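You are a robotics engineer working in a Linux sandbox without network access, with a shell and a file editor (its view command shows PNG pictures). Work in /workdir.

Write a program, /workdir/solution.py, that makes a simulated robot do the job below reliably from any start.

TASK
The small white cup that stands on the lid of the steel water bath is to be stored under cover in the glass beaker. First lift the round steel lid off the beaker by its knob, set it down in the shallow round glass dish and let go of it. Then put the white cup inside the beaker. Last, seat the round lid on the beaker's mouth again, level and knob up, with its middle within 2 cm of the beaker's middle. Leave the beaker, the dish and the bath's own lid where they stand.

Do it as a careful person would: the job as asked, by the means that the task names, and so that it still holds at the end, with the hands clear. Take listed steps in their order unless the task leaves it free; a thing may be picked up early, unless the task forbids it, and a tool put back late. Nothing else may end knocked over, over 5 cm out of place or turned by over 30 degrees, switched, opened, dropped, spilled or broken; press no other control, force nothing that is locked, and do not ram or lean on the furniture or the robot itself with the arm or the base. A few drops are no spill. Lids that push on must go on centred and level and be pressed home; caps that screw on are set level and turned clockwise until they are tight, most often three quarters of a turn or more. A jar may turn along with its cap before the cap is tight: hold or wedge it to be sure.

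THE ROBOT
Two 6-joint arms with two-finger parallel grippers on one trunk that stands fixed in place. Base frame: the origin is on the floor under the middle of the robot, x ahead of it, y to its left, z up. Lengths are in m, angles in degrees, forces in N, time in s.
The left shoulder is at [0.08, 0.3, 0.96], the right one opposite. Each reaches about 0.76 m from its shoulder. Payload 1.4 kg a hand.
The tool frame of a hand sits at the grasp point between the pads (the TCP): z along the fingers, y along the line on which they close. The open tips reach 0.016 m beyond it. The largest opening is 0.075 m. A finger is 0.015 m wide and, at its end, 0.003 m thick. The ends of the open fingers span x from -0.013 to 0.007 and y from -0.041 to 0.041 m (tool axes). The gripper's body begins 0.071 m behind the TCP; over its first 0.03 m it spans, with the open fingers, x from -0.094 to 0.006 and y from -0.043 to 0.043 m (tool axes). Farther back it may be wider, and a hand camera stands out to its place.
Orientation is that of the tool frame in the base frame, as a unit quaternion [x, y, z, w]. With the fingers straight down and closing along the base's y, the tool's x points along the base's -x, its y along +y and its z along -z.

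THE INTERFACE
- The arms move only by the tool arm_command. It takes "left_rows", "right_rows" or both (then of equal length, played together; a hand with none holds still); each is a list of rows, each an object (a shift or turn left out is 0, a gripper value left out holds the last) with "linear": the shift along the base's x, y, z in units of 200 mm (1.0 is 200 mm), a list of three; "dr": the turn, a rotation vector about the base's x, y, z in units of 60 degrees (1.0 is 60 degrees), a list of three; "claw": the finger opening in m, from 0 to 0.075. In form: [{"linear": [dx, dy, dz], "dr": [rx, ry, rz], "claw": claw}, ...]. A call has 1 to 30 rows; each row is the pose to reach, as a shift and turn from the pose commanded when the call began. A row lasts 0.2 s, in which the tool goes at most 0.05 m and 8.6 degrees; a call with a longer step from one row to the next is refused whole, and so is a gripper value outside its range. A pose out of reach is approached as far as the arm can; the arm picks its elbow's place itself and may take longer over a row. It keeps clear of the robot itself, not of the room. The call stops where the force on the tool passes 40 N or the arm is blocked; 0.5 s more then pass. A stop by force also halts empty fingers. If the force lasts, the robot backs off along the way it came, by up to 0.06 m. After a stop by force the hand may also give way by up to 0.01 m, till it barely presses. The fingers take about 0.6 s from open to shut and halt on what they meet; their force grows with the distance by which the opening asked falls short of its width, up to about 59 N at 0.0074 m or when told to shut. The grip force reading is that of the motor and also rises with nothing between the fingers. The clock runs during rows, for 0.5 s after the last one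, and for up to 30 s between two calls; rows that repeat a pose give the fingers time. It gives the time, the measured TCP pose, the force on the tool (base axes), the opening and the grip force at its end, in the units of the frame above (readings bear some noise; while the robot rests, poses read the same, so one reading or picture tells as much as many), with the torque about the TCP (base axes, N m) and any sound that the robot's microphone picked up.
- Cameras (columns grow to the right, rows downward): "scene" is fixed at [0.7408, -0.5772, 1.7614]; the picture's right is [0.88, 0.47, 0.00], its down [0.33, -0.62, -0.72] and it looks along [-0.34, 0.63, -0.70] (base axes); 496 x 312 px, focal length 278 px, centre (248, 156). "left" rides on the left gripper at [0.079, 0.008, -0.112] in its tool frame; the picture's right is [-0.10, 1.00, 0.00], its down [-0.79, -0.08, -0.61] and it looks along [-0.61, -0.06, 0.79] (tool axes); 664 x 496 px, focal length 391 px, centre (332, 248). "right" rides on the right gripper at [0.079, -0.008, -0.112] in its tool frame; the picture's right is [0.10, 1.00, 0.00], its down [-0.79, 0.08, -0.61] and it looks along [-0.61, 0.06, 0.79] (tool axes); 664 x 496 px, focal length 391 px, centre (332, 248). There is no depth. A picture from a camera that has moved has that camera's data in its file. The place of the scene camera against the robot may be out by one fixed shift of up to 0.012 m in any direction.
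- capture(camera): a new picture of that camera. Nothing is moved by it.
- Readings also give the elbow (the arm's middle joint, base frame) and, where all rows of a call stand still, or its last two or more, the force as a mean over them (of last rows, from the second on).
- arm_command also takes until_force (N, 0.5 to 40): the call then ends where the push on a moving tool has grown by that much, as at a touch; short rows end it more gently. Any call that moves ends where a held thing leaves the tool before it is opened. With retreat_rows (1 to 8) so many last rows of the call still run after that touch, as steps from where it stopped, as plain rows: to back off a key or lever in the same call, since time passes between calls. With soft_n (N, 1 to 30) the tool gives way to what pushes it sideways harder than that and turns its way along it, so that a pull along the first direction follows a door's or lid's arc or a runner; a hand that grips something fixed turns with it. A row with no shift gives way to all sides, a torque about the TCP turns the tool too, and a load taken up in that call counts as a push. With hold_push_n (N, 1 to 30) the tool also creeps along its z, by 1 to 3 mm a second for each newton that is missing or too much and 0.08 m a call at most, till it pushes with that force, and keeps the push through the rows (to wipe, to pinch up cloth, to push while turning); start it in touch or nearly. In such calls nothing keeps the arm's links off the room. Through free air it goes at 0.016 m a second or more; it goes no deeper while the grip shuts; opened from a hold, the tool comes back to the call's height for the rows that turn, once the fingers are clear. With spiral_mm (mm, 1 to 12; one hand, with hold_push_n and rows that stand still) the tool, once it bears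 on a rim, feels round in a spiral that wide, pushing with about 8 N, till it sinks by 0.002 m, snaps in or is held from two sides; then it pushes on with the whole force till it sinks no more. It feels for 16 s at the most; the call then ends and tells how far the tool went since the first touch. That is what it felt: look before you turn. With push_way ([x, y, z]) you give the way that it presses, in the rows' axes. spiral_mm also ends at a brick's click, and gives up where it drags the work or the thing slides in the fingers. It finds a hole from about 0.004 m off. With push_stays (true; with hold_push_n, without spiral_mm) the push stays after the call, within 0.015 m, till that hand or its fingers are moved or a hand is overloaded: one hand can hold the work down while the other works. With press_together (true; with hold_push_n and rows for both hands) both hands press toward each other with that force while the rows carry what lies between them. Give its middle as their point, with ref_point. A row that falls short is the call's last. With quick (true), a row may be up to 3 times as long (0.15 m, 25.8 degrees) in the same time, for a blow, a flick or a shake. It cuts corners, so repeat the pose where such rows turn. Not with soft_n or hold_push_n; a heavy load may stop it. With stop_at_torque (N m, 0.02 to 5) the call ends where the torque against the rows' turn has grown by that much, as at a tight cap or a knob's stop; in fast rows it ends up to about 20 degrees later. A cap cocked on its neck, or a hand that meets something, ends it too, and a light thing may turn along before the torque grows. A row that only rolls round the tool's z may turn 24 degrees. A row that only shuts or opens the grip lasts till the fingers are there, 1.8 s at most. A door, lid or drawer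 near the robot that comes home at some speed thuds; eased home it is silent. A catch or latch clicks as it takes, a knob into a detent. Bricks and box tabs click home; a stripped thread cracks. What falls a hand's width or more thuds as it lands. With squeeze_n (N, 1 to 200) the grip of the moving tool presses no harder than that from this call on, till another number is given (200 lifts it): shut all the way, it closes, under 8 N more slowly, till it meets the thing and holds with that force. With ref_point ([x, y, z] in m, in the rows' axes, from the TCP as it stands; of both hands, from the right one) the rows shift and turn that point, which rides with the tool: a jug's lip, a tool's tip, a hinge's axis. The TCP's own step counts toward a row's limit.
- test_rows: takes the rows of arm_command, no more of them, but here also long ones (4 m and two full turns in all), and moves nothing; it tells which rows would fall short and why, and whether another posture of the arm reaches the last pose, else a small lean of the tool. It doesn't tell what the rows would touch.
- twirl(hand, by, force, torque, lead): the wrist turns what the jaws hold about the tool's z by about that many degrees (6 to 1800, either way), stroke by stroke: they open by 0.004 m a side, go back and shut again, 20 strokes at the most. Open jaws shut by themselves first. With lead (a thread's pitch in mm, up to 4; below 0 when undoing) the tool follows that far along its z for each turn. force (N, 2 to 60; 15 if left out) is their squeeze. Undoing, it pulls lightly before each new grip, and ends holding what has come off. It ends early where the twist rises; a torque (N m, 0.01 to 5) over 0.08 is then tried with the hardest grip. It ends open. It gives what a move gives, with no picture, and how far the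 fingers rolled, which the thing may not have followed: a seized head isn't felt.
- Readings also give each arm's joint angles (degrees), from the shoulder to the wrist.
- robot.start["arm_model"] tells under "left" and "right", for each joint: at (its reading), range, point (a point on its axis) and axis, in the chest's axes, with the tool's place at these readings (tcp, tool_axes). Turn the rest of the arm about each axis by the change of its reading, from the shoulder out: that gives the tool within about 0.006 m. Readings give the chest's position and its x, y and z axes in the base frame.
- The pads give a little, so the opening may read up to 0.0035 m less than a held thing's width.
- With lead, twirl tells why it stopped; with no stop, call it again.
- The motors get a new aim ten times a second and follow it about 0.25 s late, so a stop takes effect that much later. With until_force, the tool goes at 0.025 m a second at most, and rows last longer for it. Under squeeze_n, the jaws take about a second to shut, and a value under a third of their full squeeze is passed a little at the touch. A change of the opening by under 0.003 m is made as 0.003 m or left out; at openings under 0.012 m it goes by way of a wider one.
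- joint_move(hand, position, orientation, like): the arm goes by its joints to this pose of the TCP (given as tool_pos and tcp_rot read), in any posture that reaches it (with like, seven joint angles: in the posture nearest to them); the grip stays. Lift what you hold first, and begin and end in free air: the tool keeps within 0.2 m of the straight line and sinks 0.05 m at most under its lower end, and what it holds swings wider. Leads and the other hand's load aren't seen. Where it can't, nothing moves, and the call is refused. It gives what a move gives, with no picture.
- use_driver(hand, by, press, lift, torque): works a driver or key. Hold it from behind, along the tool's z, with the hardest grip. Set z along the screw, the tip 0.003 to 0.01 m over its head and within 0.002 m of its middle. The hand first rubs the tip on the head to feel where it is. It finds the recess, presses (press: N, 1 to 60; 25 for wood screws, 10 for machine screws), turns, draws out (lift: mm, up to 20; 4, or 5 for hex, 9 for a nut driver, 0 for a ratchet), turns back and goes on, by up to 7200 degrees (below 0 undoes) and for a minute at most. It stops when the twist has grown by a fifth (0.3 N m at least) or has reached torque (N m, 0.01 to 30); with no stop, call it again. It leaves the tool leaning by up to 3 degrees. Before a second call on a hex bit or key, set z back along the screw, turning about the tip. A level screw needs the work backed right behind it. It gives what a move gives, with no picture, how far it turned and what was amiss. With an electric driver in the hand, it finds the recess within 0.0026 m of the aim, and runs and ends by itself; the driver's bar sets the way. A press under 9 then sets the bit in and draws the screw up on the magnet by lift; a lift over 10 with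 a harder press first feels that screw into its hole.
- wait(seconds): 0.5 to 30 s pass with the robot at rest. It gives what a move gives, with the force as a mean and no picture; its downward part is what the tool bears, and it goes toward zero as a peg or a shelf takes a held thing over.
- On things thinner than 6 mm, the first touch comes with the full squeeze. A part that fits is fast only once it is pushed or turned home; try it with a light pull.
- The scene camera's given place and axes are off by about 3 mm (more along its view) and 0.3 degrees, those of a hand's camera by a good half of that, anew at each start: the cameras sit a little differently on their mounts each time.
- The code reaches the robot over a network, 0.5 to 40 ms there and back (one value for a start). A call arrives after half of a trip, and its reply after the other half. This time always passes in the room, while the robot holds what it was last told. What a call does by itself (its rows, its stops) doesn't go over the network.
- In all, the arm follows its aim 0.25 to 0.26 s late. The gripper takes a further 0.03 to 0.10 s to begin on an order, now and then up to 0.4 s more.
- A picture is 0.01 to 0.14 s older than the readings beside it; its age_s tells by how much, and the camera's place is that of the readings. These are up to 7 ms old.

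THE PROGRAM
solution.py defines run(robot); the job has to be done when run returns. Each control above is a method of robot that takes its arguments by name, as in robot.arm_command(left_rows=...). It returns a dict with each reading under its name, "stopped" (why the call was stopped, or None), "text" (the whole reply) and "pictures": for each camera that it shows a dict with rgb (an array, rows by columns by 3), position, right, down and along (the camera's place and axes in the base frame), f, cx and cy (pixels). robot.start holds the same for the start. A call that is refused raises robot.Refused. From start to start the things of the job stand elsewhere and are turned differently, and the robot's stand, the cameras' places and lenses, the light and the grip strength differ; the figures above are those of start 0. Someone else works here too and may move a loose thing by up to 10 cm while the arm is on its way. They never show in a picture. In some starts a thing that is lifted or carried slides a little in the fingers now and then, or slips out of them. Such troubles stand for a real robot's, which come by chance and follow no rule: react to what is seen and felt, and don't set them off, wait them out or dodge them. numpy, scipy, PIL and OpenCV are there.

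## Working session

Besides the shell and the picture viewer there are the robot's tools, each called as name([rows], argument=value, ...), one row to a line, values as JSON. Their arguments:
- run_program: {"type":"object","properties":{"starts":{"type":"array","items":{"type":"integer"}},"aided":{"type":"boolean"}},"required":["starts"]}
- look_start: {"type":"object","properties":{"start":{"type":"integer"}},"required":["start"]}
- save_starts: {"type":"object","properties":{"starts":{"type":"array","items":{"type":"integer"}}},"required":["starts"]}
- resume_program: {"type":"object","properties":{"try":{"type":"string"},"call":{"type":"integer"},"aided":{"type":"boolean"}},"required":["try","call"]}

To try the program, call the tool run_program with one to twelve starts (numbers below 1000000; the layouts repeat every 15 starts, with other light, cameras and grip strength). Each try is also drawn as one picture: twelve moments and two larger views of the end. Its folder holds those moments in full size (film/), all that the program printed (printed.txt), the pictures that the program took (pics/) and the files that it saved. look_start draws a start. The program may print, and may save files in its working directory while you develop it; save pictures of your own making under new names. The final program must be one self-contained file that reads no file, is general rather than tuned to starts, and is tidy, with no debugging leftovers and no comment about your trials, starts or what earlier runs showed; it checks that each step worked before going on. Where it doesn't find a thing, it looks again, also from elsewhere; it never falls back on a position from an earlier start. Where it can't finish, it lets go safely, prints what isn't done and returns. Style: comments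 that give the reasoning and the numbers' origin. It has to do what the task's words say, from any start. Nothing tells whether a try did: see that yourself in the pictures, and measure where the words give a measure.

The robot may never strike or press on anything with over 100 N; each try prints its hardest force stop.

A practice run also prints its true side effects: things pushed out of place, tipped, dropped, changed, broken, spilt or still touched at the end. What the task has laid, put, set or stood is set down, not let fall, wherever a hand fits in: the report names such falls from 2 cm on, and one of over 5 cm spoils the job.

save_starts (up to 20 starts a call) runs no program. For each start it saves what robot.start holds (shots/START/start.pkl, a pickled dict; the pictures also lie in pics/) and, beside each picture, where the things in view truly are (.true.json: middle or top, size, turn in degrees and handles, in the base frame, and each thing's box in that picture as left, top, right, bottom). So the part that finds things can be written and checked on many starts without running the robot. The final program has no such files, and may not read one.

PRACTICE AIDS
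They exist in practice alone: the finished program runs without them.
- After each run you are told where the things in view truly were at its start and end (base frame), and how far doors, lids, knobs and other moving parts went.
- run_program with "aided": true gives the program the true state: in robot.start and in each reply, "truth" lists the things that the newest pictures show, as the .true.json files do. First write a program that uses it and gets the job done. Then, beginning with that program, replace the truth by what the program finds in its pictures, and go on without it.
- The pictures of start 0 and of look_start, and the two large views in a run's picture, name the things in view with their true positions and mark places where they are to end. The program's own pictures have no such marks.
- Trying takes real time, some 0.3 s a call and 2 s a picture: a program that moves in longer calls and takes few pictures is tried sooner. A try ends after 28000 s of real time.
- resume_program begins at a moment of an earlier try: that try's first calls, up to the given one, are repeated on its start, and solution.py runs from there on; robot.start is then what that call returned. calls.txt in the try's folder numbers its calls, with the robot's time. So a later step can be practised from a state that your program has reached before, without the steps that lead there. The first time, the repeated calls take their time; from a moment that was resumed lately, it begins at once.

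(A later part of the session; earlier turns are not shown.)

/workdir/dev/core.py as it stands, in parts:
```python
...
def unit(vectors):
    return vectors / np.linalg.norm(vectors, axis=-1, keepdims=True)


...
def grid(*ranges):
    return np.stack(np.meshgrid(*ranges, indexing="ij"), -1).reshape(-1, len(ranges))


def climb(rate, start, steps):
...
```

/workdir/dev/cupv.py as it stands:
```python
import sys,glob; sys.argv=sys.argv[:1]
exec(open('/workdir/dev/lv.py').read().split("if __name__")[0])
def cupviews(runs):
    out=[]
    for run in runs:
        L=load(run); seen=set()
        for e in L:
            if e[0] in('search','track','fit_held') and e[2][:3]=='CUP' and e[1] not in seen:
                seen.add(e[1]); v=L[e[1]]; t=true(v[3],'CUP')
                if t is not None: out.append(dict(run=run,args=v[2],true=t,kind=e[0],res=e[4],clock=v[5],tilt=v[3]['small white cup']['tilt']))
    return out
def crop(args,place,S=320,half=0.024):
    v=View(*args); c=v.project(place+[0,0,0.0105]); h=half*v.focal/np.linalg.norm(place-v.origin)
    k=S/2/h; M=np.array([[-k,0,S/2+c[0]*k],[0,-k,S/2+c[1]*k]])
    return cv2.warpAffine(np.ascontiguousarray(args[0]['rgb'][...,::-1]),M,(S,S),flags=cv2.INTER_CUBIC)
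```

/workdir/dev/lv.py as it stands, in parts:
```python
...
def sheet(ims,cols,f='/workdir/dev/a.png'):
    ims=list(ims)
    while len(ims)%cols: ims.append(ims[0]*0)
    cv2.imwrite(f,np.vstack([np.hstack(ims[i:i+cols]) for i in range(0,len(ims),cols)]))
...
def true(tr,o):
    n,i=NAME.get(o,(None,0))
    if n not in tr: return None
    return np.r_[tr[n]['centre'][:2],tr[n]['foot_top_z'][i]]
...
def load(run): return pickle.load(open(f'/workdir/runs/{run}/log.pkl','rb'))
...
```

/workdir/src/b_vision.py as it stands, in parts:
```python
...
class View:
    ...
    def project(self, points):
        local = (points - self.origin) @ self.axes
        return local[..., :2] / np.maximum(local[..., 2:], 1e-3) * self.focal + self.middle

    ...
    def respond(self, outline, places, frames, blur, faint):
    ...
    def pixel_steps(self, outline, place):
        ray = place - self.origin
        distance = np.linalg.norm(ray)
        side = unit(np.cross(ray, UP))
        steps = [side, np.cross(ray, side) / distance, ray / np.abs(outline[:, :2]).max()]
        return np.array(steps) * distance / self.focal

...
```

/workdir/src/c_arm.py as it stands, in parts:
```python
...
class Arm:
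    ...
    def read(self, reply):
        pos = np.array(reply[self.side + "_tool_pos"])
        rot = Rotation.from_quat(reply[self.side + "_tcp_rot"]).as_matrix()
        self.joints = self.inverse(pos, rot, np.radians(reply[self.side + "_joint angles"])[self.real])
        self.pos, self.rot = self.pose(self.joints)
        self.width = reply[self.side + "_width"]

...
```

```bash
cd /workdir && cat > dev/hfit.py <<'E'
exec(open('/workdir/dev/cupv.py').read())
np.set_printoptions(precision=2)
S=[]
for run in ['008_start1','009_start8','009_start12','010_start15','010_start19','010_start22','010_start28','010_start35','010_start41']:
    L=load(run); seen=set(); c0=None
    for e in L:
        if e[0] in('search','track') and e[2][:3]=='CUP' and e[1] not in seen:
            seen.add(e[1]); v=L[e[1]]; t=true(v[3],'CUP'); w=View(*v[2])
            if c0 is None: c0=t
            if w.origin[2]>1.215 and w.origin[1]>0.1: S.append(dict(run=run,args=v[2],v=w,true=c0+[-.024,-.043,0]))
def path(p):
    L,H,B=p['L']*1e-3,p['H']*1e-3,p['B']*1e-3; a=np.radians([22,45,68])
    half=np.vstack([np.c_[np.zeros(6),np.linspace(.004,H-B,6)],np.c_[-B+B*np.cos(a),H-B+B*np.sin(a)],np.c_[np.linspace(-B,-L/2+.004,8),np.full(8,H)]])
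    yz=np.vstack([half,(half*[-1,1]+[-L,0])[::-1]]); return np.c_[np.zeros(len(yz)),yz]
def outline(p,v,place):
    C=path(p); T=unit(np.gradient(C,axis=0)); N=unit(np.cross(T,C+place-v.origin))*p['r']*1e-3
    return np.c_[np.vstack([C+N,C-N]),np.vstack([T,T]),np.zeros(2*len(C))]
def rate(s,o,P):
    val,fr=s['v'].respond(o,P,np.broadcast_to(np.eye(3),(len(P),3,3)),1.1,3.0); return (val*fr).sum(1)/np.maximum(fr.sum(1),.65*len(o))
def lat(s,p,coarse=False):
    seed=s.get('p',s['true']); o=outline(p,s['v'],seed); st=s['v'].pixel_steps(o,seed)[:2]
    if coarse: T=seed+grid(np.arange(-14,15),np.arange(-14,15))@st; seed=T[rate(s,o,T).argmax()]
    return climb(lambda P:rate(s,o,P),seed,st/2)
p=dict(L=132,H=40.5,B=12,r=4.5)
def total(p): return np.mean([lat(s,p)[1] for s in S])
for L_ in (124,128,132,136,140,144):
    q=dict(p,L=L_); print(L_,np.mean([lat(s,q,True)[1] for s in S]).round(3),end='; ')
for s in S: s['p']=lat(s,p,True)[0]
best=total(p)
for step in (1,.4,.2):
    for k in p:
        for d in (step,-step):
            while True:
                q=dict(p); q[k]=round(q[k]+d,2); t=total(q)
                if t>best: best,p=t,q
                else: break
    for s in S: s['p']=lat(s,p,True)[0]
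print(best,p); print(np.array([(s['p']-s['true'])*1e3 for s in S]).mean(0),np.array([lat(s,p)[1] for s in S]))
ims=[]
for s in (S[2],S[10],S[-2]):
    uv=s['v'].project(s['p']+outline(p,s['v'],s['p'])[:,:3]); c=(uv.max(0)+uv.min(0))/2; k=480/np.ptp(uv[:,0])/1.0
    M=np.array([[-k,0,266+c[0]*k],[0,-k,150+c[1]*k]]); o=cv2.warpAffine(np.ascontiguousarray(s['args'][0]['rgb'][...,::-1]),M,(532,300),flags=cv2.INTER_CUBIC)
    for u in uv@M[:,:2].T+M[:,2]: cv2.circle(o,(int(u[0]*16),int(u[1]*16)),18,(0,0,255),-1,cv2.LINE_AA,4)
    ims.append(o)
sheet(ims,3)
E
python dev/hfit.py
```

```text
124 0.4; 128 0.402; 132 0.408; 136 0.417; 140 0.44; 144 0.441; 0.4351754 {'L': 132.2, 'H': 40.5, 'B': 12.2, 'r': 3.9}
[-0.05 -2.41 -0.74] [0.44 0.42 0.42 0.54 0.45 0.37 0.44 0.52 0.49 0.49 0.46 0.54 0.41 0.43 0.49 0.42 0.37 0.55 0.41 0.34 0.37 0.40 0.39 0.53 0.43 0.39 0.56 0.36 0.44 0.57 0.40 0.43 0.48 0.44 0.58 0.51 0.38 0.50 0.35]
```

View /workdir/dev/a.png

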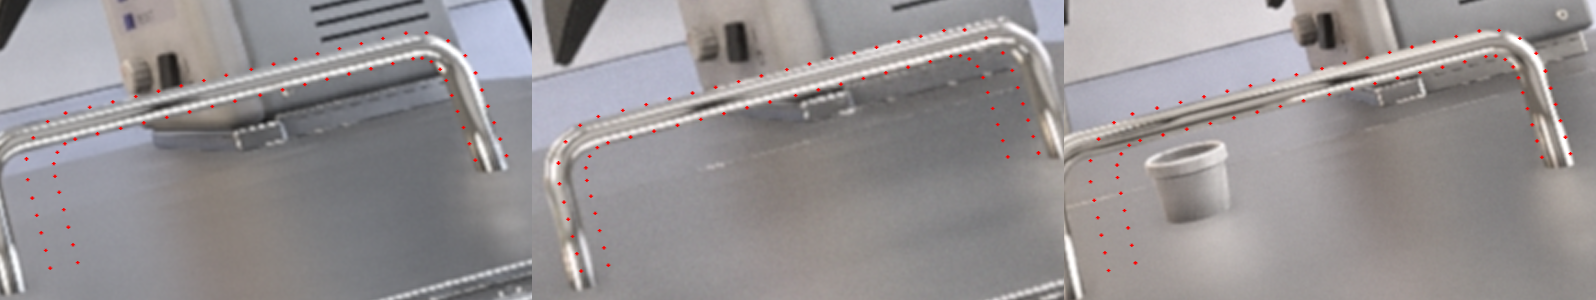

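```bash
cd /workdir && ls && cat build.sh && wc -l src/* dev/*.py && cat src/a_head.py src/b_vision.py
```

```text
build.sh
dev
pics
runs
shots
solution.py
src
start0
#!/bin/sh
# build.sh [final]
cd /workdir; cat src/a_head.py src/b_vision.py src/c_arm.py src/d_job.py > dev/core.py
if [ "$1" = final ]; then cp dev/core.py solution.py; else cat dev/core.py dev/wrap.py > solution.py; fi
python -c "import ast;ast.parse(open('/workdir/solution.py').read())"
    78 src/a_head.py
   212 src/b_vision.py
   191 src/c_arm.py
   223 src/d_job.py
    94 dev/arm0.py
    37 dev/base.py
   704 dev/core.py
    20 dev/crop.py
    54 dev/cupfit.py
    15 dev/cupv.py
    26 dev/e1.py
    46 dev/e2.py
    26 dev/e3.py
    17 dev/f1.py
    14 dev/f2.py
    61 dev/feas.py
    24 dev/fitplay.py
    28 dev/fitplay2.py
    25 dev/fr.py
    45 dev/hfit.py
    39 dev/kin.py
    49 dev/lv.py
    30 dev/manh.py
    11 dev/mont.py
    21 dev/r1.py
    12 dev/sheet.py
    15 dev/t1.py
    46 dev/t2.py
     8 dev/t3.py
    14 dev/t4.py
    24 dev/t5.py
    16 dev/t6.py
    23 dev/t7.py
    29 dev/t8.py
    20 dev/t9.py
    30 dev/t_motion.py
    16 dev/tips.py
    18 dev/tri.py
    19 dev/util.py
    65 dev/vis0.py
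   107 dev/vis1.py
    54 dev/vt.py
    56 dev/wrap.py
    11 dev/z.py
    13 dev/zoom.py
  2686 total
"""Stores the white cup under cover in the glass beaker."""

from collections import namedtuple

import cv2
import numpy as np
from scipy.spatial.transform import Rotation

UP = np.array([0.0, 0.0, 1.0])

BENCH = 0.900
BATH_TOP = 1.187
BEAKER_RIM = BENCH + 0.095
DISH_RIM = BENCH + 0.014
GLASS_FLOOR = BENCH + 0.003
BEAKER_BORE = 0.0315
CUP_HEIGHT, CUP_RADIUS = 0.021, 0.015
KNOB_HEIGHT = 0.022

FINGER = np.array([[6.9, 14.8, -30.0], [6.5, 7.5, -11.7], [6.2, 2.7, 16.3],
                   [5.4, 0.1, 16.3], [-7.6, 0.0, 14.6], [-33.7, 0.9, -18.0]]) / 1000
FINGER_ROOT = np.array([[7.0, 27.0, -54.0], [-56.0, 1.0, -46.0]]) / 1000


class Trouble(Exception):
    """A step did not work out; it may be tried again."""


def turn(vector):
    return cv2.Rodrigues(np.asarray(vector, float))[0]


def turn_between(new, old):
    return Rotation.from_matrix(new @ old.T).as_rotvec()


Stance = namedtuple("Stance", "yaw pitch lean", defaults=[0.0])


def attitude(stance):
    yaw, pitch, lean = np.radians(stance)
    return turn([0, 0, yaw]) @ turn([lean, 0, 0]) @ turn([0, -pitch, 0]) @ np.diag([-1.0, 1.0, -1.0])


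def heading(yaw):
    return np.array([np.cos(np.radians(yaw)), np.sin(np.radians(yaw)), 0.0])


def unit(vectors):
    return vectors / np.linalg.norm(vectors, axis=-1, keepdims=True)


def at_height(point, height):
    return np.array([point[0], point[1], height])


def apart(a, b):
    return np.linalg.norm((a - b)[..., :2], axis=-1)


def grid(*ranges):
    return np.stack(np.meshgrid(*ranges, indexing="ij"), -1).reshape(-1, len(ranges))


def climb(rate, start, steps):
    pattern = grid(*[[0.0, -1.0, 1.0]] * len(steps)) @ steps
    scale = 1.0
    for _ in range(60):
        trials = start + scale * pattern
        scores = rate(trials)
        best = np.argmax(scores)
        start = trials[best]
        if best == 0:
            scale /= 2
            if scale < 0.1:
                break
    return start, scores[best]


EDGE, RISE, FALL, DARK, LIGHT = range(5)


def arc(radius, height, first, last, kind, count):
    angle = np.radians(first + (last - first) * (np.arange(count) + 0.5) / count)
    cos, sin, zero = np.cos(angle), np.sin(angle), np.zeros(count)
    return np.c_[radius * cos, radius * sin, zero + height, -sin, cos, zero, zero + kind]


def line(start, end, kind, count):
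    start, end = np.array(start, float), np.array(end, float)
    points = start + ((np.arange(count) + 0.5) / count)[:, None] * (end - start)
    return np.c_[points, np.tile([*(end - start), kind], (count, 1))]


def flanks(low_radius, low, high_radius, high, kind, count):
    foot, top = np.array([0.1 * low_radius, low_radius, low]), np.array([0.1 * high_radius, high_radius, high])
    return np.vstack([line(foot, top, kind, count), line(top * [1, -1, 1], foot * [1, -1, 1], kind, count)])


DISH = arc(0.0435, -0.0005, 0, 360, DARK, 56)
BEAKER = np.vstack([arc(0.0352, -0.0016, -105, 105, RISE, 20), arc(0.0336, -0.0008, -105, 105, FALL, 20),
                    arc(0.0344, -0.0008, 105, 255, DARK, 16)])
LID = np.vstack([arc(0.0337, 0.004, 60, 300, EDGE, 28), arc(0.0337, 0.004, -60, 60, LIGHT, 8),
                 arc(0.034, 0.0003, -80, 80, EDGE, 12), arc(0.0268, 0.0077, -100, 100, EDGE, 8),
                 arc(0.0064, 0.0084, -80, 80, EDGE, 4), flanks(0.0046, 0.009, 0.0046, 0.015, EDGE, 3),
                 flanks(0.01, 0.02, 0.01, 0.024, EDGE, 2), arc(0.0092, 0.0252, 110, 250, EDGE, 7),
                 arc(0.0085, 0.0178, -70, 70, EDGE, 5)])
COVERED_BEAKER = np.vstack([LID, BEAKER[:40]])
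CUP_FROM_SIDE = np.vstack([arc(0.0138, 0.021, 0, 360, LIGHT, 20), flanks(0.0152, 0.0172, 0.0152, 0.0205, FALL, 3),
                           flanks(0.012, 0.002, 0.0135, 0.016, EDGE, 8), arc(0.012, -0.0004, -75, 75, RISE, 10),
                           arc(0.0152, 0.0173, -75, 75, FALL, 10)])
CUP_FROM_ABOVE = np.vstack([arc(0.0137, 0.021, 0, 360, RISE, 32), arc(0.0146, 0.021, -110, 110, LIGHT, 10),
                            flanks(0.0153, 0.0172, 0.0153, 0.0205, FALL, 2), arc(0.0153, 0.0171, -75, 75, FALL, 6),
                            flanks(0.0125, 0.002, 0.0144, 0.015, FALL, 6), arc(0.0118, 0.0005, -75, 75, FALL, 8)])


class View:
    def __init__(self, picture, pos, rot, eye, eye_axes, width):
        self.grey = cv2.cvtColor(picture["rgb"], cv2.COLOR_RGB2GRAY)
        self.focal, self.middle = picture["f"], np.array([picture["cx"], picture["cy"]]) - 0.5
        self.pos, self.rot, self.width = pos, rot, width
        self.origin, self.axes = pos + rot @ eye, rot @ eye_axes
        hidden = np.zeros(self.grey.shape, np.uint8)
        for sign in (1, -1):
            corners = np.vstack([FINGER_ROOT[:1], FINGER, FINGER_ROOT[1:]]) + [0, width / 2, 0]
            pixels = self.project(pos + (corners * [1, sign, 1]) @ rot.T)
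            cv2.fillPoly(hidden, [pixels.round().astype(np.int32)], 1)
        hidden[int(self.project(pos + rot @ [0.007, 0, -0.05])[1]):] = 1
        self.free = (1 - cv2.dilate(hidden, np.ones((7, 7), np.uint8))).astype(np.float32)
        self.filtered = {}

    def project(self, points):
        local = (points - self.origin) @ self.axes
        return local[..., :2] / np.maximum(local[..., 2:], 1e-3) * self.focal + self.middle

    def rays(self, pixels):
        flat = (pixels - self.middle) / self.focal
        return np.concatenate([flat, np.ones_like(flat[..., :1])], -1) @ self.axes.T

    def straight_edges(self):
        found = cv2.createLineSegmentDetector().detect(self.grey)[0]
        ends = np.zeros((0, 2, 2)) if found is None else found.reshape(-1, 2, 2).astype(float)
        length = np.linalg.norm(ends[:, 0] - ends[:, 1], axis=1)
        column, row = ends.mean(1).astype(int).T
        keep = (length > 18) & (cv2.erode(self.free, np.ones((15, 15)))[row, column] > 0)
        rays = self.rays(ends[keep])
        return unit(np.cross(rays[:, 0], rays[:, 1])) @ self.rot, np.minimum(length[keep], 120)

    def slopes(self, blur):
        if blur not in self.filtered:
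            smooth = cv2.GaussianBlur(self.grey.astype(np.float32), (0, 0), blur)
            first = [cv2.Sobel(smooth, -1, *order, scale=blur / 8) for order in ((1, 0), (0, 1))]
            second = [cv2.Sobel(smooth, -1, *order, scale=blur ** 2 / 4) for order in ((2, 0), (1, 1), (0, 2))]
            self.filtered[blur] = cv2.merge(first + second + [self.free])
        return self.filtered[blur]

    def respond(self, outline, places, frames, blur, faint):
        frames, outline = (frames @ self.axes).astype(np.float32), outline.astype(np.float32)
        points = outline[:, :3] @ frames + ((places - self.origin) @ self.axes).astype(np.float32)[:, None]
        ways = outline[:, 3:6] @ frames
        depth = np.maximum(points[..., 2], 1e-3)
        x, y = points[..., 0] / depth, points[..., 1] / depth
        nx, ny = y * ways[..., 2] - ways[..., 1], ways[..., 0] - x * ways[..., 2]
        size = np.hypot(nx, ny) + 1e-9
        nx, ny = nx / size, ny / size
        focal, column, row = np.float32([self.focal, *self.middle])
        seen = cv2.remap(self.slopes(blur), x * focal + column, y * focal + row, cv2.INTER_LINEAR)
        gx, gy, gxx, gxy, gyy, free = np.moveaxis(seen, -1, 0)
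        across = gx * nx + gy * ny
        bend = gxx * nx * nx + 2 * gxy * nx * ny + gyy * ny * ny
        kind = outline[:, 6].astype(int)
        signal = np.where(kind >= DARK, bend, np.where(kind == EDGE, np.abs(across), across))
        signal = np.where((kind == FALL) | (kind == LIGHT), -signal, signal)
        clutter = np.where(kind >= DARK, np.abs(gxx + gyy - bend) + np.abs(across) / 2, np.abs(gy * nx - gx * ny))
        return (signal - clutter) / (np.abs(signal) + clutter + faint), free

    def facing(self, places, axes):
        axes = np.broadcast_to(axes, places.shape)
        side = unit(np.cross(axes, self.origin - places))
        return np.stack([np.cross(side, axes), side, axes], 1)

    def match(self, outline, places, axes=UP, blur=1.1, faint=3.0):
        frames, scores = self.facing(places, axes), []
        for first in range(0, len(places), 200):
            value, free = self.respond(outline, places[first:first + 200], frames[first:first + 200], blur, faint)
            scores.append((value * free).sum(1) / np.maximum(free.sum(1), 0.65 * len(outline)))
        return np.concatenate(scores)

    def pixel_steps(self, outline, place):
        ray = place - self.origin
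        distance = np.linalg.norm(ray)
        side = unit(np.cross(ray, UP))
        steps = [side, np.cross(ray, side) / distance, ray / np.abs(outline[:, :2]).max()]
        return np.array(steps) * distance / self.focal

    def fit(self, outline, seed, height):
        steps = self.pixel_steps(outline, seed)

        def rate(places):
            return self.match(outline, places) - 0.01 * ((places[:, 2] - height) / 0.004) ** 2

        trials = seed + grid(np.arange(-4, 5), np.arange(-4, 5), np.arange(-3, 4)) @ steps
        return climb(rate, trials[np.argmax(rate(trials))], steps / 2)

    def best_fit(self, outline, places, height):
        if len(places) == 0:
            return None, 0.0
        scores, pixels, fits = self.match(outline, places, blur=1.8, faint=2.0), self.project(places), []
        for _ in range(5):
            best = np.argmax(scores)
            fits.append(self.fit(outline, places[best], height))
            scores[np.linalg.norm(pixels - pixels[best], axis=1) < 8] = -1
        return max(fits, key=lambda found: found[1])

    def track(self, outline, place, height):
        steps = self.pixel_steps(outline, place)
        span = 0.012 / np.linalg.norm(steps[0])
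        across = np.arange(-span, span, 3)
        return self.best_fit(outline, place + grid(across, across, [-1.5, 0, 1.5]) @ steps, height)

    def search(self, outline, height, allowed):
        rows, columns = self.grey.shape
        rays = self.rays(grid(np.arange(0.0, columns, 3), np.arange(-30.0, 0.7 * rows, 3)))
        rays = rays[rays[:, 2] * (height - self.origin[2]) > 1e-6]
        places = self.origin + rays * ((height - self.origin[2]) / rays[:, 2:])
        return self.best_fit(outline, places[allowed(places)], height)

    def hide(self, outline, place, axis):
        pixels = self.project(place + outline[:, :3] @ self.facing(place[None], axis)[0])
        hull = cv2.convexHull(pixels.round().astype(np.int32))
        cv2.fillPoly(self.free, [hull], 0)
        cv2.polylines(self.free, [hull], True, 0, 7)
        self.filtered = {}

    def bench_edge(self):
        ahead = np.arange(0.5, 0.24, -0.002)
        points = grid(ahead, self.origin[1] + np.linspace(-0.08, 0.08, 33), [BENCH])
        pixels = self.project(points).reshape(len(ahead), -1, 2).astype(np.float32)
        seen = cv2.remap(self.grey, pixels, None, cv2.INTER_LINEAR, borderMode=cv2.BORDER_REPLICATE) + 1.0
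        darker = np.flatnonzero(np.quantile(seen[3:] / seen[:-3], 0.7, axis=1) < 0.85)
        if len(darker) == 0:
            raise Trouble("the bench's edge is not in view")
        return ahead[darker[0] + 3]

    def fit_held(self, outline, place, axis, pivot):
        """pivot: height on the thing's axis about which it may have tilted."""
        hinge = place + axis * pivot
        tilts = unit(np.array([np.cross(self.rot[:, 1], axis), self.rot[:, 1]]))

        def unpack(trials):
            axes = unit(axis + trials[:, 3:] @ tilts)
            return trials[:, :3] - axes * pivot, axes

        def rater(blur):
            def rate(trials):
                moved = np.linalg.norm(trials[:, :3] - hinge, axis=1) / 0.006
                tilted = np.linalg.norm(trials[:, 3:], axis=1) / 0.15
                return self.match(outline, *unpack(trials), blur=blur) - 0.01 * (moved ** 2 + tilted ** 2)
            return rate

        steps = np.diag([0, 0, 0, 1, 1]) / self.focal * 0.14 / np.abs(outline[:, :2]).max()
        steps[:3, :3] = self.pixel_steps(outline, hinge)
        trials = np.r_[hinge, 0, 0] + grid(np.arange(-6, 7, 3), np.arange(-24, 25, 3), np.arange(-3, 4, 1.5),
                                           np.arange(-12, 13, 3), [0]) @ steps
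        scores = rater(1.8)(trials)
        fits = [climb(rater(1.1), trials[i], steps) for i in np.argsort(-scores)[:3]]
        best, score = max(fits, key=lambda found: found[1])
        places, axes = unpack(best[None])
        return places[0], axes[0], score


def camera_shift(views):
    def rater(blur):
        def rate(shifts):
            total = 0.0
            for view in views:
                parts = []
                for sign, kind in ((1, RISE), (-1, FALL)):
                    corners = (FINGER + [0, view.width / 2, 0]) * [1, sign, 1]
                    parts += [line(a, b, kind, n) for a, b, n in zip(corners, corners[1:], (6, 12, 2, 6, 8))]
                frames = np.broadcast_to(view.rot.T, (len(shifts), 3, 3))
                total += view.respond(np.vstack(parts), view.pos - shifts @ view.rot.T, frames, blur, 15.0)[0].mean(1)
            return total / len(views)
        return rate

    trials = grid(*[np.arange(-0.0075, 0.008, 0.0015)] * 3)
    steps = views[0].axes.T @ views[0].rot * [[0.0004], [0.0004], [0.001]]
    rough, _ = climb(rater(2.0), trials[np.argmax(rater(2.0)(trials))], steps)
    return climb(rater(1.0), rough, steps / 2)
```

```bash
cd /workdir && cat src/c_arm.py
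```

```text
TCP = np.zeros(3)
Load = namedtuple("Load", "thing width foot axis")


class Arm:
    def __init__(self, robot, side):
        self.robot, self.side = robot, side
        start = robot.start
        model = start["arm_model"][side]
        self.real = [i for i, axis in enumerate(model["axis"]) if np.any(axis)]
        chest = np.array(start["chest position"])
        self.zero = np.radians(model["at"])[self.real]
        self.limits = np.radians(model["range"])[self.real]
        self.pivots = np.array(model["point"])[self.real] + chest
        self.axes = unit(np.array(model["axis"])[self.real])
        self.tool_pos = np.array(model["tcp"]) + chest
        self.tool_rot = Rotation.from_matrix(np.array(model["tool_axes"]).T).as_matrix()
        self.offset, self.anchor, self.slack = np.zeros(6), np.zeros(3), np.zeros(6)
        self.read(start)
        self.home, self.stance, self.load = self.joints, Stance(0, 0), None
        picture = start["pictures"][side]
        self.eye = self.rot.T @ (picture["position"] - self.pos)
        camera = Rotation.from_matrix(np.array([picture[key] for key in ("right", "down", "along")]).T)
        self.eye_axes = self.rot.T @ camera.as_matrix()

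    def forward(self, joints):
        rot, shift, pivots, axes = np.eye(3), np.zeros(3), [], []
        for pivot, axis, angle in zip(self.pivots, self.axes, joints - self.zero):
            pivots.append(rot @ pivot + shift)
            axes.append(rot @ axis)
            rot = rot @ turn(axis * angle)
            shift = pivots[-1] - rot @ pivot
        pos = rot @ self.tool_pos + shift
        return pos, rot @ self.tool_rot, np.hstack([np.cross(axes, pos - pivots), axes]).T

    def inverse(self, pos, rot, joints):
        for _ in range(30):
            at, facing, jacobian = self.forward(joints)
            error = np.r_[pos - at, turn_between(rot, facing)]
            if np.abs(error).max() < 2e-5:
                break
            step = np.linalg.solve(jacobian.T @ jacobian + 1e-5 * np.eye(6), jacobian.T @ error)
            joints = joints + step / max(1.0, np.abs(step).max() / 0.3)
            joints[2] = max(joints[2], np.radians(16))
        return joints

    def pose(self, joints):
        pos, rot, _ = self.forward(joints + self.offset)
        return pos - self.anchor, rot

    def solve(self, pos, rot, joints):
        return self.inverse(pos + self.anchor, rot, joints + self.offset) - self.offset

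    def reaches(self, pos, rot, elbow=27):
        joints = self.solve(pos, rot, self.joints)
        margin = np.radians(3)
        return (np.linalg.norm(self.pose(joints)[0] - pos) < 0.001 and joints[2] > np.radians(elbow)
                and np.all((joints > self.limits[:, 0] + margin) & (joints < self.limits[:, 1] - margin)))

    def reachable(self, points, stance, hold=TCP):
        for pitch in np.arange(stance.pitch, 86):
            rot = attitude(stance._replace(pitch=pitch))
            if all(self.reaches(point - rot @ hold, rot) for point in points):
                return stance._replace(pitch=pitch)
        raise Trouble("out of the %s arm's reach" % self.side)

    def azimuth(self, point):
        x, y, _ = point - self.pivots[0]
        return np.degrees(np.arctan2(y, x))

    def read(self, reply):
        pos = np.array(reply[self.side + "_tool_pos"])
        rot = Rotation.from_quat(reply[self.side + "_tcp_rot"]).as_matrix()
        self.joints = self.inverse(pos, rot, np.radians(reply[self.side + "_joint angles"])[self.real])
        self.pos, self.rot = self.pose(self.joints)
        self.width = reply[self.side + "_width"]

    def send(self, rows, **options):
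        reply = self.robot.arm_command(**{self.side + "_rows": rows}, **options)
        self.read(reply)
        if reply["stopped"]:
            self.slack = np.zeros(6)
        if self.load and self.width < self.load.width / 2:
            lost, self.load = self.load.thing, None
            lost.place = None
            raise Trouble("the %s slipped out of the fingers" % lost.name)
        if reply["stopped"]:
            raise Trouble("the %s arm stopped: %s" % (self.side, reply["stopped"]))

    def move(self, pos, rot, step=0.035):
        shift, swing = pos - self.pos, turn_between(rot, self.rot)
        count = int(max(1, np.ceil(np.linalg.norm(shift) / step), np.ceil(np.linalg.norm(swing) / np.radians(6))))
        count = min(count, 29)
        from_pos, from_rot, _ = self.forward(self.joints + self.slack)
        joints, rows = self.joints, []
        for share in np.arange(1, count + 1) / count:
            goal = self.solve(self.pos + shift * share, turn(swing * share) @ self.rot, joints)
            stretch = apart(self.pos + shift * share, self.pivots[0])
            play = np.radians([0.14, 1.15 * stretch, 0.25, 0.28, 0.15, 0.2])
            moving = np.abs(goal - joints) > np.radians(0.06) / count
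            self.slack = np.where(moving, np.sign(goal - joints) * play, self.slack)
            joints = goal
            to_pos, to_rot, _ = self.forward(joints + self.slack)
            rows.append({"linear": ((to_pos - from_pos) / 0.2).tolist(),
                         "dr": (np.degrees(turn_between(to_rot, from_rot)) / 60).tolist()})
        self.send(rows + rows[-1:])

    def at(self, hold):
        return self.pos + self.rot @ hold

    def go(self, point, stance=None, hold=TCP, step=0.035):
        self.stance = self.reachable([point], stance or self.stance, hold)
        rot = attitude(self.stance)
        self.move(point - rot @ hold, rot, step)

    def settle(self, point, stance=None, hold=TCP):
        for _ in range(3):
            self.go(point, stance, hold, step=0.01)
            if np.linalg.norm(point - self.at(hold)) < 0.0015:
                break

    def travel(self, point, stance, hold, height):
        if apart(point, self.at(hold)) > 0.04:
            if self.at(hold)[2] < height - 0.005:
                self.go(at_height(self.at(hold), height), None, hold)
            if point[2] < height - 0.005:
                self.go(at_height(point, height), stance, hold)
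        self.go(point, stance, hold)

    def grip(self, width, **options):
        self.send([{"claw": float(width)}], **options)

    def seize(self, thing, squeeze, narrowest, widest):
        foot, axis = self.rot.T @ (thing.place - self.pos), self.rot.T @ UP
        self.grip(0, squeeze_n=squeeze)
        if not narrowest < self.width < widest:
            raise Trouble("the fingers have missed the %s" % thing.name)
        self.load = Load(thing, self.width, foot, axis)

    def release(self, width):
        self.load = None
        self.grip(width)

    def carry(self, point, stance=None, step=0.035):
        self.go(point, stance, self.load.foot, step)

    def look_past_load(self, outline, pivot):
        view, load = self.look(), self.load
        foot, axis, score = view.fit_held(outline, self.at(load.foot), self.rot @ load.axis, pivot)
        if score > 0.25:
            self.load = load = load._replace(foot=self.rot.T @ (foot - self.pos), axis=self.rot.T @ axis)
        view.hide(outline, self.at(load.foot), self.rot @ load.axis)
        return view

    def shoot(self):
        return self.robot.capture(camera=self.side)["pictures"][self.side], self.joints, self.width

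    def view(self, shot):
        picture, joints, width = shot
        return View(picture, *self.pose(joints), self.eye, self.eye_axes, width)

    def look(self):
        return self.view(self.shoot())

    def calibrate(self, shots):
        shift, score = camera_shift([self.view(shot) for shot in shots])
        if score < 0.3:
            raise Trouble("the %s camera does not show its fingers" % self.side)
        self.eye = self.eye + shift
        edges = [(shot[1], *self.view(shot).straight_edges()) for shot in shots]

        def rater(spread):
            def rate(offsets):
                votes = 0.0
                for joints, normals, lengths in edges:
                    _, rot, jacobian = self.forward(joints)
                    turns = [Rotation.from_rotvec(offsets[:, [i]] * jacobian[3:, 3 + i]) for i in range(3)]
                    rots = (turns[0] * turns[1] * turns[2]).as_matrix() @ rot
                    miss = np.abs(rots @ normals.T).min(1)
                    votes += np.exp(-(miss / spread) ** 2 / 2) @ lengths
                return votes
            return rate

        trials = grid(*[np.radians(np.arange(-9.0, 9.5))] * 3)
        best = trials[np.argmax(np.concatenate([rater(0.014)(some) for some in np.array_split(trials, 60)]))]
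        best, _ = climb(rater(0.008), best, np.radians(0.5) * np.eye(3))
        self.offset = np.r_[0, 0, 0, best]
        self.anchor = self.forward(self.home + self.offset)[0] - self.forward(self.home)[0]
        self.pos, self.rot = self.pose(self.joints)
```

```bash
cd /workdir && cat src/d_job.py; cat dev/wrap.py
```

```text
Guise = namedtuple("Guise", "outline height least")
COVERED = Guise(COVERED_BEAKER, BEAKER_RIM, 0.2)
UNCOVERED = Guise(BEAKER, BEAKER_RIM, 0.3)
EMPTY_DISH = Guise(DISH, DISH_RIM, 0.22)
LOW_LID = Guise(LID, GLASS_FLOOR, 0.24)
HIGH_CUP = Guise(CUP_FROM_SIDE, BATH_TOP, 0.27)
LOW_CUP = Guise(CUP_FROM_ABOVE, BENCH, 0.3)

KNOB_HOLD = np.array([-0.001, 0.0, 0.0095])
COLLAR_HOLD = np.array([-0.002, 0.0, 0.0056])
TIP_HOLD = np.array([0.006, 0.0, 0.0163])
TRAVEL = 1.055


class Thing:
    def __init__(self, name, *guises):
        self.name, self.guises, self.guise, self.place = name, guises, guises[0], None

    def spot(self, view):
        outline, height, least = self.guise
        place, score = view.track(outline, self.place, height)
        if score < least + 0.05:
            wide = view.search(outline, height, lambda places: apart(places, self.place) < 0.13)
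            place, score = max((place, score), wide, key=lambda found: found[1])
        if score < least:
            self.place = None
            raise Trouble("the %s is not where it was" % self.name)
        moved, self.place = np.linalg.norm(place - self.place), place
        if moved > 0.025:
            raise Trouble("the %s has been moved" % self.name)
        return moved

    def seek(self, views, guises):
        def in_room(places):
            return (places[:, 0] > 0.28) & (places[:, 0] < 0.75) & (np.abs(places[:, 1]) < 0.65)

        best = 0.0
        for view in views:
            for guise in guises:
                place, score = view.search(guise.outline, guise.height, in_room)
                if score - guise.least > best:
                    best, self.guise, self.place = score - guise.least, guise, place
            if best > 0.1:
                break
        return best > 0


class Job:
    def __init__(self, robot):
        self.left, self.right = Arm(robot, "left"), Arm(robot, "right")
        self.beaker, self.dish = Thing("beaker", UNCOVERED), Thing("dish", EMPTY_DISH)
        self.lid, self.cup = Thing("lid", COVERED, LOW_LID), Thing("cup", HIGH_CUP, LOW_CUP)

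    def bench_shots(self):
        arm = self.right
        for yaw, height, pitch in ((20, 1.18, 40), (-20, 1.18, 40), (-20, 1.11, 25), (20, 1.11, 25)):
            arm.travel(at_height(arm.pivots[0], height) + 0.3 * heading(yaw), Stance(yaw, pitch), TCP, TRAVEL)
            yield arm.shoot()

    def bath_shots(self):
        arm = self.left
        for x, y, z, yaw in ((0.33, 0.26, 1.3, -15), (0.4, 0.33, 1.28, 5)):
            arm.go(np.array([x, y, z]), Stance(yaw, 60))
            yield arm.shoot()

    def prepare(self):
        left, right = self.left, self.right
        for arm in (right, left):
            arm.go(np.array([min(arm.pos[0], 0.285), arm.pos[1], 1.03]))
        shots = [right.shoot(), *self.bench_shots()]
        right.calibrate(shots)
        views = [right.view(shot) for shot in shots]
        self.edge = views[0].bench_edge()
        self.lid.seek(views[1:], [COVERED])
        self.dish.seek(views[::-1], [EMPTY_DISH])
        shots = [left.shoot()]
        left.go(np.array([0.27, 0.3, 1.15]), Stance(0, 45))
        shots += [left.shoot(), *self.bath_shots()]
        left.calibrate(shots)
        self.cup.seek((left.view(shot) for shot in shots[:1:-1]), [HIGH_CUP])

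    def locate(self, thing):
        if thing.place is None:
            low = [guise for guise in thing.guises if guise is not HIGH_CUP]
            if not (thing.guise is HIGH_CUP and thing.seek(map(self.left.view, self.bath_shots()), [HIGH_CUP])
                    or thing.seek(map(self.right.view, self.bench_shots()), low)):
                raise Trouble("the %s is not found" % thing.name)
        return thing.place

    def approach(self, arm, thing, stance, hold, offset, stages):
        for back, up, tolerance in stages:
            for _ in range(3):
                point = thing.place + offset + up * UP - back * heading(stance.yaw)
                (arm.go if tolerance > 0.005 else arm.settle)(point, stance, hold)
                if thing.spot(arm.look()) < tolerance:
                    break

    def take_lid(self, target):
        arm, lid = self.right, self.lid
        knob = KNOB_HEIGHT * UP
        arm.release(0.05)
        stance = Stance(arm.azimuth(self.locate(lid)) / 2, 32)
        stance = arm.reachable([at_height(place, BEAKER_RIM + 0.025) + knob for place in (lid.place, self.locate(target))],
                               stance, KNOB_HOLD)
        arm.travel(lid.place + knob + 0.04 * UP - 0.03 * heading(stance.yaw), stance, KNOB_HOLD, TRAVEL)
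        lid.spot(arm.look())
        self.approach(arm, lid, stance, KNOB_HOLD, knob, [(0, 0, 0.003)])
        if lid.guise is COVERED:
            self.beaker.place = lid.place
        arm.seize(lid, 25, 0.016, 0.023)
        arm.carry(lid.place + 0.025 * UP, step=0.01)

    def move_lid(self, target, sink, guise):
        arm, lid = self.right, self.lid
        if not arm.load:
            self.take_lid(target)
        stance = arm.stance._replace(yaw=arm.azimuth(self.locate(target)) / 2)
        arm.travel(target.place + 0.025 * UP, stance, arm.load.foot, BEAKER_RIM + 0.025)
        target.spot(arm.look_past_load(LID, KNOB_HEIGHT))
        arm.settle(target.place + 0.008 * UP, stance, arm.load.foot)
        arm.carry(target.place - sink * UP, stance, step=0.004)
        lid.guise, lid.place = guise, target.place - sink * UP
        arm.release(0.04)
        arm.go(arm.pos + 0.04 * UP - 0.03 * heading(stance.yaw), step=0.015)
        lid.spot(arm.look())
        arm.go(at_height(arm.pos, max(TRAVEL, arm.pos[2])))

    def fetch_cup(self):
        arm, cup = self.left, self.cup
        self.locate(cup)
        if cup.guise is not HIGH_CUP:
            return
        collar = (CUP_HEIGHT - 0.002) * UP
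        arm.release(0.04)
        self.approach(arm, cup, Stance(0, 60, 8), COLLAR_HOLD, collar, [(0.13, 0.06, 0.015), (0.05, 0.045, 0.008)])
        if cup.place[0] > self.edge + 0.275:
            raise Trouble("far")
        stance = arm.reachable([cup.place + collar + 0.012 * UP], Stance(0, 60, 8), COLLAR_HOLD)
        arm.settle(cup.place + collar - 0.035 * heading(stance.yaw), stance, COLLAR_HOLD)
        arm.settle(cup.place + collar, stance, COLLAR_HOLD)
        arm.look()
        arm.seize(cup, 8, 0.024, 0.032)
        arm.carry(cup.place + 0.013 * UP, stance, step=0.006)
        arm.carry(np.array([self.edge + 0.08, cup.place[1], BATH_TOP + 0.02]), stance)
        arm.look()
        spots = grid([self.edge + 0.05], np.arange(-0.02, 0.101, 0.01), [BENCH])
        room = np.minimum(apart(spots, self.beaker.place), apart(spots, self.dish.place))
        spot = spots[np.argmax(np.minimum(room, 0.15))]
        stance = stance._replace(yaw=-20)
        arm.carry(spot + 0.12 * UP, stance)
        arm.carry(spot + 0.015 * UP, stance)
        arm.carry(spot - 0.002 * UP, stance, step=0.004)
        arm.release(0.05)
        cup.guise, cup.place = LOW_CUP, spot
        arm.go(arm.pos + 0.1 * UP - 0.03 * heading(stance.yaw), step=0.02)
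        arm.go(np.array([0.27, 0.3, 1.15]), Stance(0, 45))

    def pinch_cup(self):
        arm, cup, beaker = self.right, self.cup, self.beaker
        pitch = max(arm.reachable([point], Stance(yaw, 19), TIP_HOLD).pitch for point, yaw in
                    ((cup.place + 0.03 * UP, 10), (self.locate(beaker) - 0.035 * UP, arm.azimuth(beaker.place) / 2)))
        self.pinch = stance = Stance(10, pitch)
        offset = turn([0, 0, np.radians(stance.yaw)]) @ [-0.004, 0.0115, CUP_HEIGHT - 0.008]
        arm.release(0.019)
        arm.travel(cup.place + offset + 0.05 * UP - 0.03 * heading(stance.yaw), stance, TIP_HOLD, TRAVEL)
        cup.spot(arm.look())
        self.approach(arm, cup, stance, TIP_HOLD, offset, [(0, 0.016, 0.002)])
        arm.go(cup.place + offset, stance, TIP_HOLD, step=0.004)
        arm.seize(cup, 8, 0.0015, 0.012)
        arm.carry(cup.place + 0.02 * UP, stance, step=0.008)

    def stow_cup(self):
        arm, beaker = self.right, self.beaker
        if not arm.load:
            self.fetch_cup()
            self.pinch_cup()
        stance = self.pinch._replace(yaw=arm.azimuth(self.locate(beaker)) / 2)
        arm.travel(beaker.place + 0.018 * UP, stance, arm.load.foot, BEAKER_RIM + 0.022)
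        beaker.spot(arm.look_past_load(CUP_FROM_ABOVE, CUP_HEIGHT))
        opening = max(arm.width + 0.005, 0.012)
        foot = self.lowest_release(stance, opening)
        arm.settle(at_height(foot, beaker.place[2] - 0.015), stance, arm.load.foot)
        arm.carry(foot, stance, step=0.005)
        arm.release(opening)
        arm.go(arm.pos + 0.03 * UP, stance, step=0.006)
        arm.go(at_height(arm.pos, 1.04), stance)
        arm.look()

    def lowest_release(self, stance, opening):
        rot, rim, load = attitude(stance), self.beaker.place, self.right.load
        ring = arc(CUP_RADIUS, 0, 0, 360, EDGE, 24)[:, :3] + rot @ load.axis * CUP_HEIGHT
        outline = np.vstack([FINGER_ROOT[:1], FINGER, FINGER_ROOT[1:]]) + [0, opening / 2, 0]
        outline = np.linspace(outline[:-1], outline[1:], 30).reshape(-1, 3)
        fingers = (np.vstack([outline, outline * [1, -1, 1]]) - load.foot) @ rot.T
        for depth in np.arange(0.065, 0.04, -0.001):
            inside = np.vstack([ring, fingers[fingers[:, 2] < depth]])[:, :2]
            middle, radius = cv2.minEnclosingCircle(np.float32(1000 * inside))
            if radius / 1000 < BEAKER_BORE - 0.0035:
                break
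        return rim - [middle[0] / 1000, middle[1] / 1000, depth]


def attempt(step, *arguments):
    for tries_left in reversed(range(2)):
        try:
            return step(*arguments)
        except Trouble as trouble:
            print(trouble)
            if not tries_left:
                raise


def run(robot):
    job = Job(robot)
    try:
        job.prepare()
        job.beaker.place = job.lid.place
        attempt(job.move_lid, job.dish, DISH_RIM - GLASS_FLOOR, LOW_LID)
        attempt(job.stow_cup)
        attempt(job.move_lid, job.beaker, 0.0, COVERED)
    except Trouble as trouble:
        print("gave up")

# ---- development wrapper ----
import pickle as _pk, traceback as _tb, sys as _sys, time as _time
_LOG=[]; _TRUTH={}; _CLOCK=[0]
def _note(*a): _LOG.append(('note',_CLOCK[0],' '.join(str(np.round(x,4).tolist()) if isinstance(x,(np.ndarray,float,np.floating)) else str(x) for x in a)))
class _Proxy:
    def __init__(s,r):
        s._r=r; s.start=r.start; s.Refused=r.Refused; s._n=0; s._t(r.start); _LOG.append(('start',r.start))
    def _t(s,rep):
        for t in rep.get('truth') or []: _TRUTH[t['name']]=t
    def __getattr__(s,k):
        f=getattr(s._r,k)
        def g(**kw):
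            rep=f(**kw); s._n+=1; s._t(rep); _CLOCK[0]=rep.get('clock',_CLOCK[0])
            _LOG.append(('call',s._n,k,kw,{a:b for a,b in rep.items() if a!='pictures'})); return rep
        return g
def _caller(n=2):
    f=_sys._getframe(n); o=[]
    while f and len(o)<3:
        if not f.f_code.co_name.startswith(('_','<')): o.append(f.f_code.co_name)
        f=f.f_back
    return '<'.join(o)
def _patch():
    v0=View.__init__
    def _init(s,*a):
        v0(s,*a); s.n=len(_LOG); _LOG.append(('view',s.n,a,dict(_TRUTH),_caller(),_CLOCK[0]))
    View.__init__=_init
    def _name(o): return [k for k,v in globals().items() if v is o][0]
    for nm in ('search','track','fit_held'):
        def mk(nm,f):
            def _g(s,o,*a,**k):
                r=f(s,o,*a,**k); _LOG.append((nm,s.n,_name(o),[x for x in a if not callable(x)],r,_caller())); return r
            return _g
        setattr(View,nm,mk(nm,getattr(View,nm)))
    m0=Arm.move
    def _move(s,pos,rot=None,*a,**k):
        R=s.rot if rot is None else rot
        try: m0(s,pos,rot,*a,**k)
        finally: _LOG.append(('move',s.side,np.array(pos),R,s.pos,s.rot,s.joints,s.width,_caller()))
    Arm.move=_move
    b0=View.bench_edge
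    def _be(s):
        r=b0(s); _note('edge',r); return r
    View.bench_edge=_be
    c0=Arm.calibrate
    def _cal(s,shots):
        e=s.eye; c0(s,shots); _note('calib',s.side,np.degrees(s.offset[3:]).round(2),(s.eye-e)*1e3)
    Arm.calibrate=_cal
    t0=Trouble.__init__
    def _ti(s,*a): Exception.__init__(s,*a); _note('TROUBLE',*a,_caller())
    Trouble.__init__=_ti
_run=run
def run(robot):
    _patch()
    try: _run(_Proxy(robot))
    finally: _pk.dump(_LOG,open('log.pkl','wb'))
```

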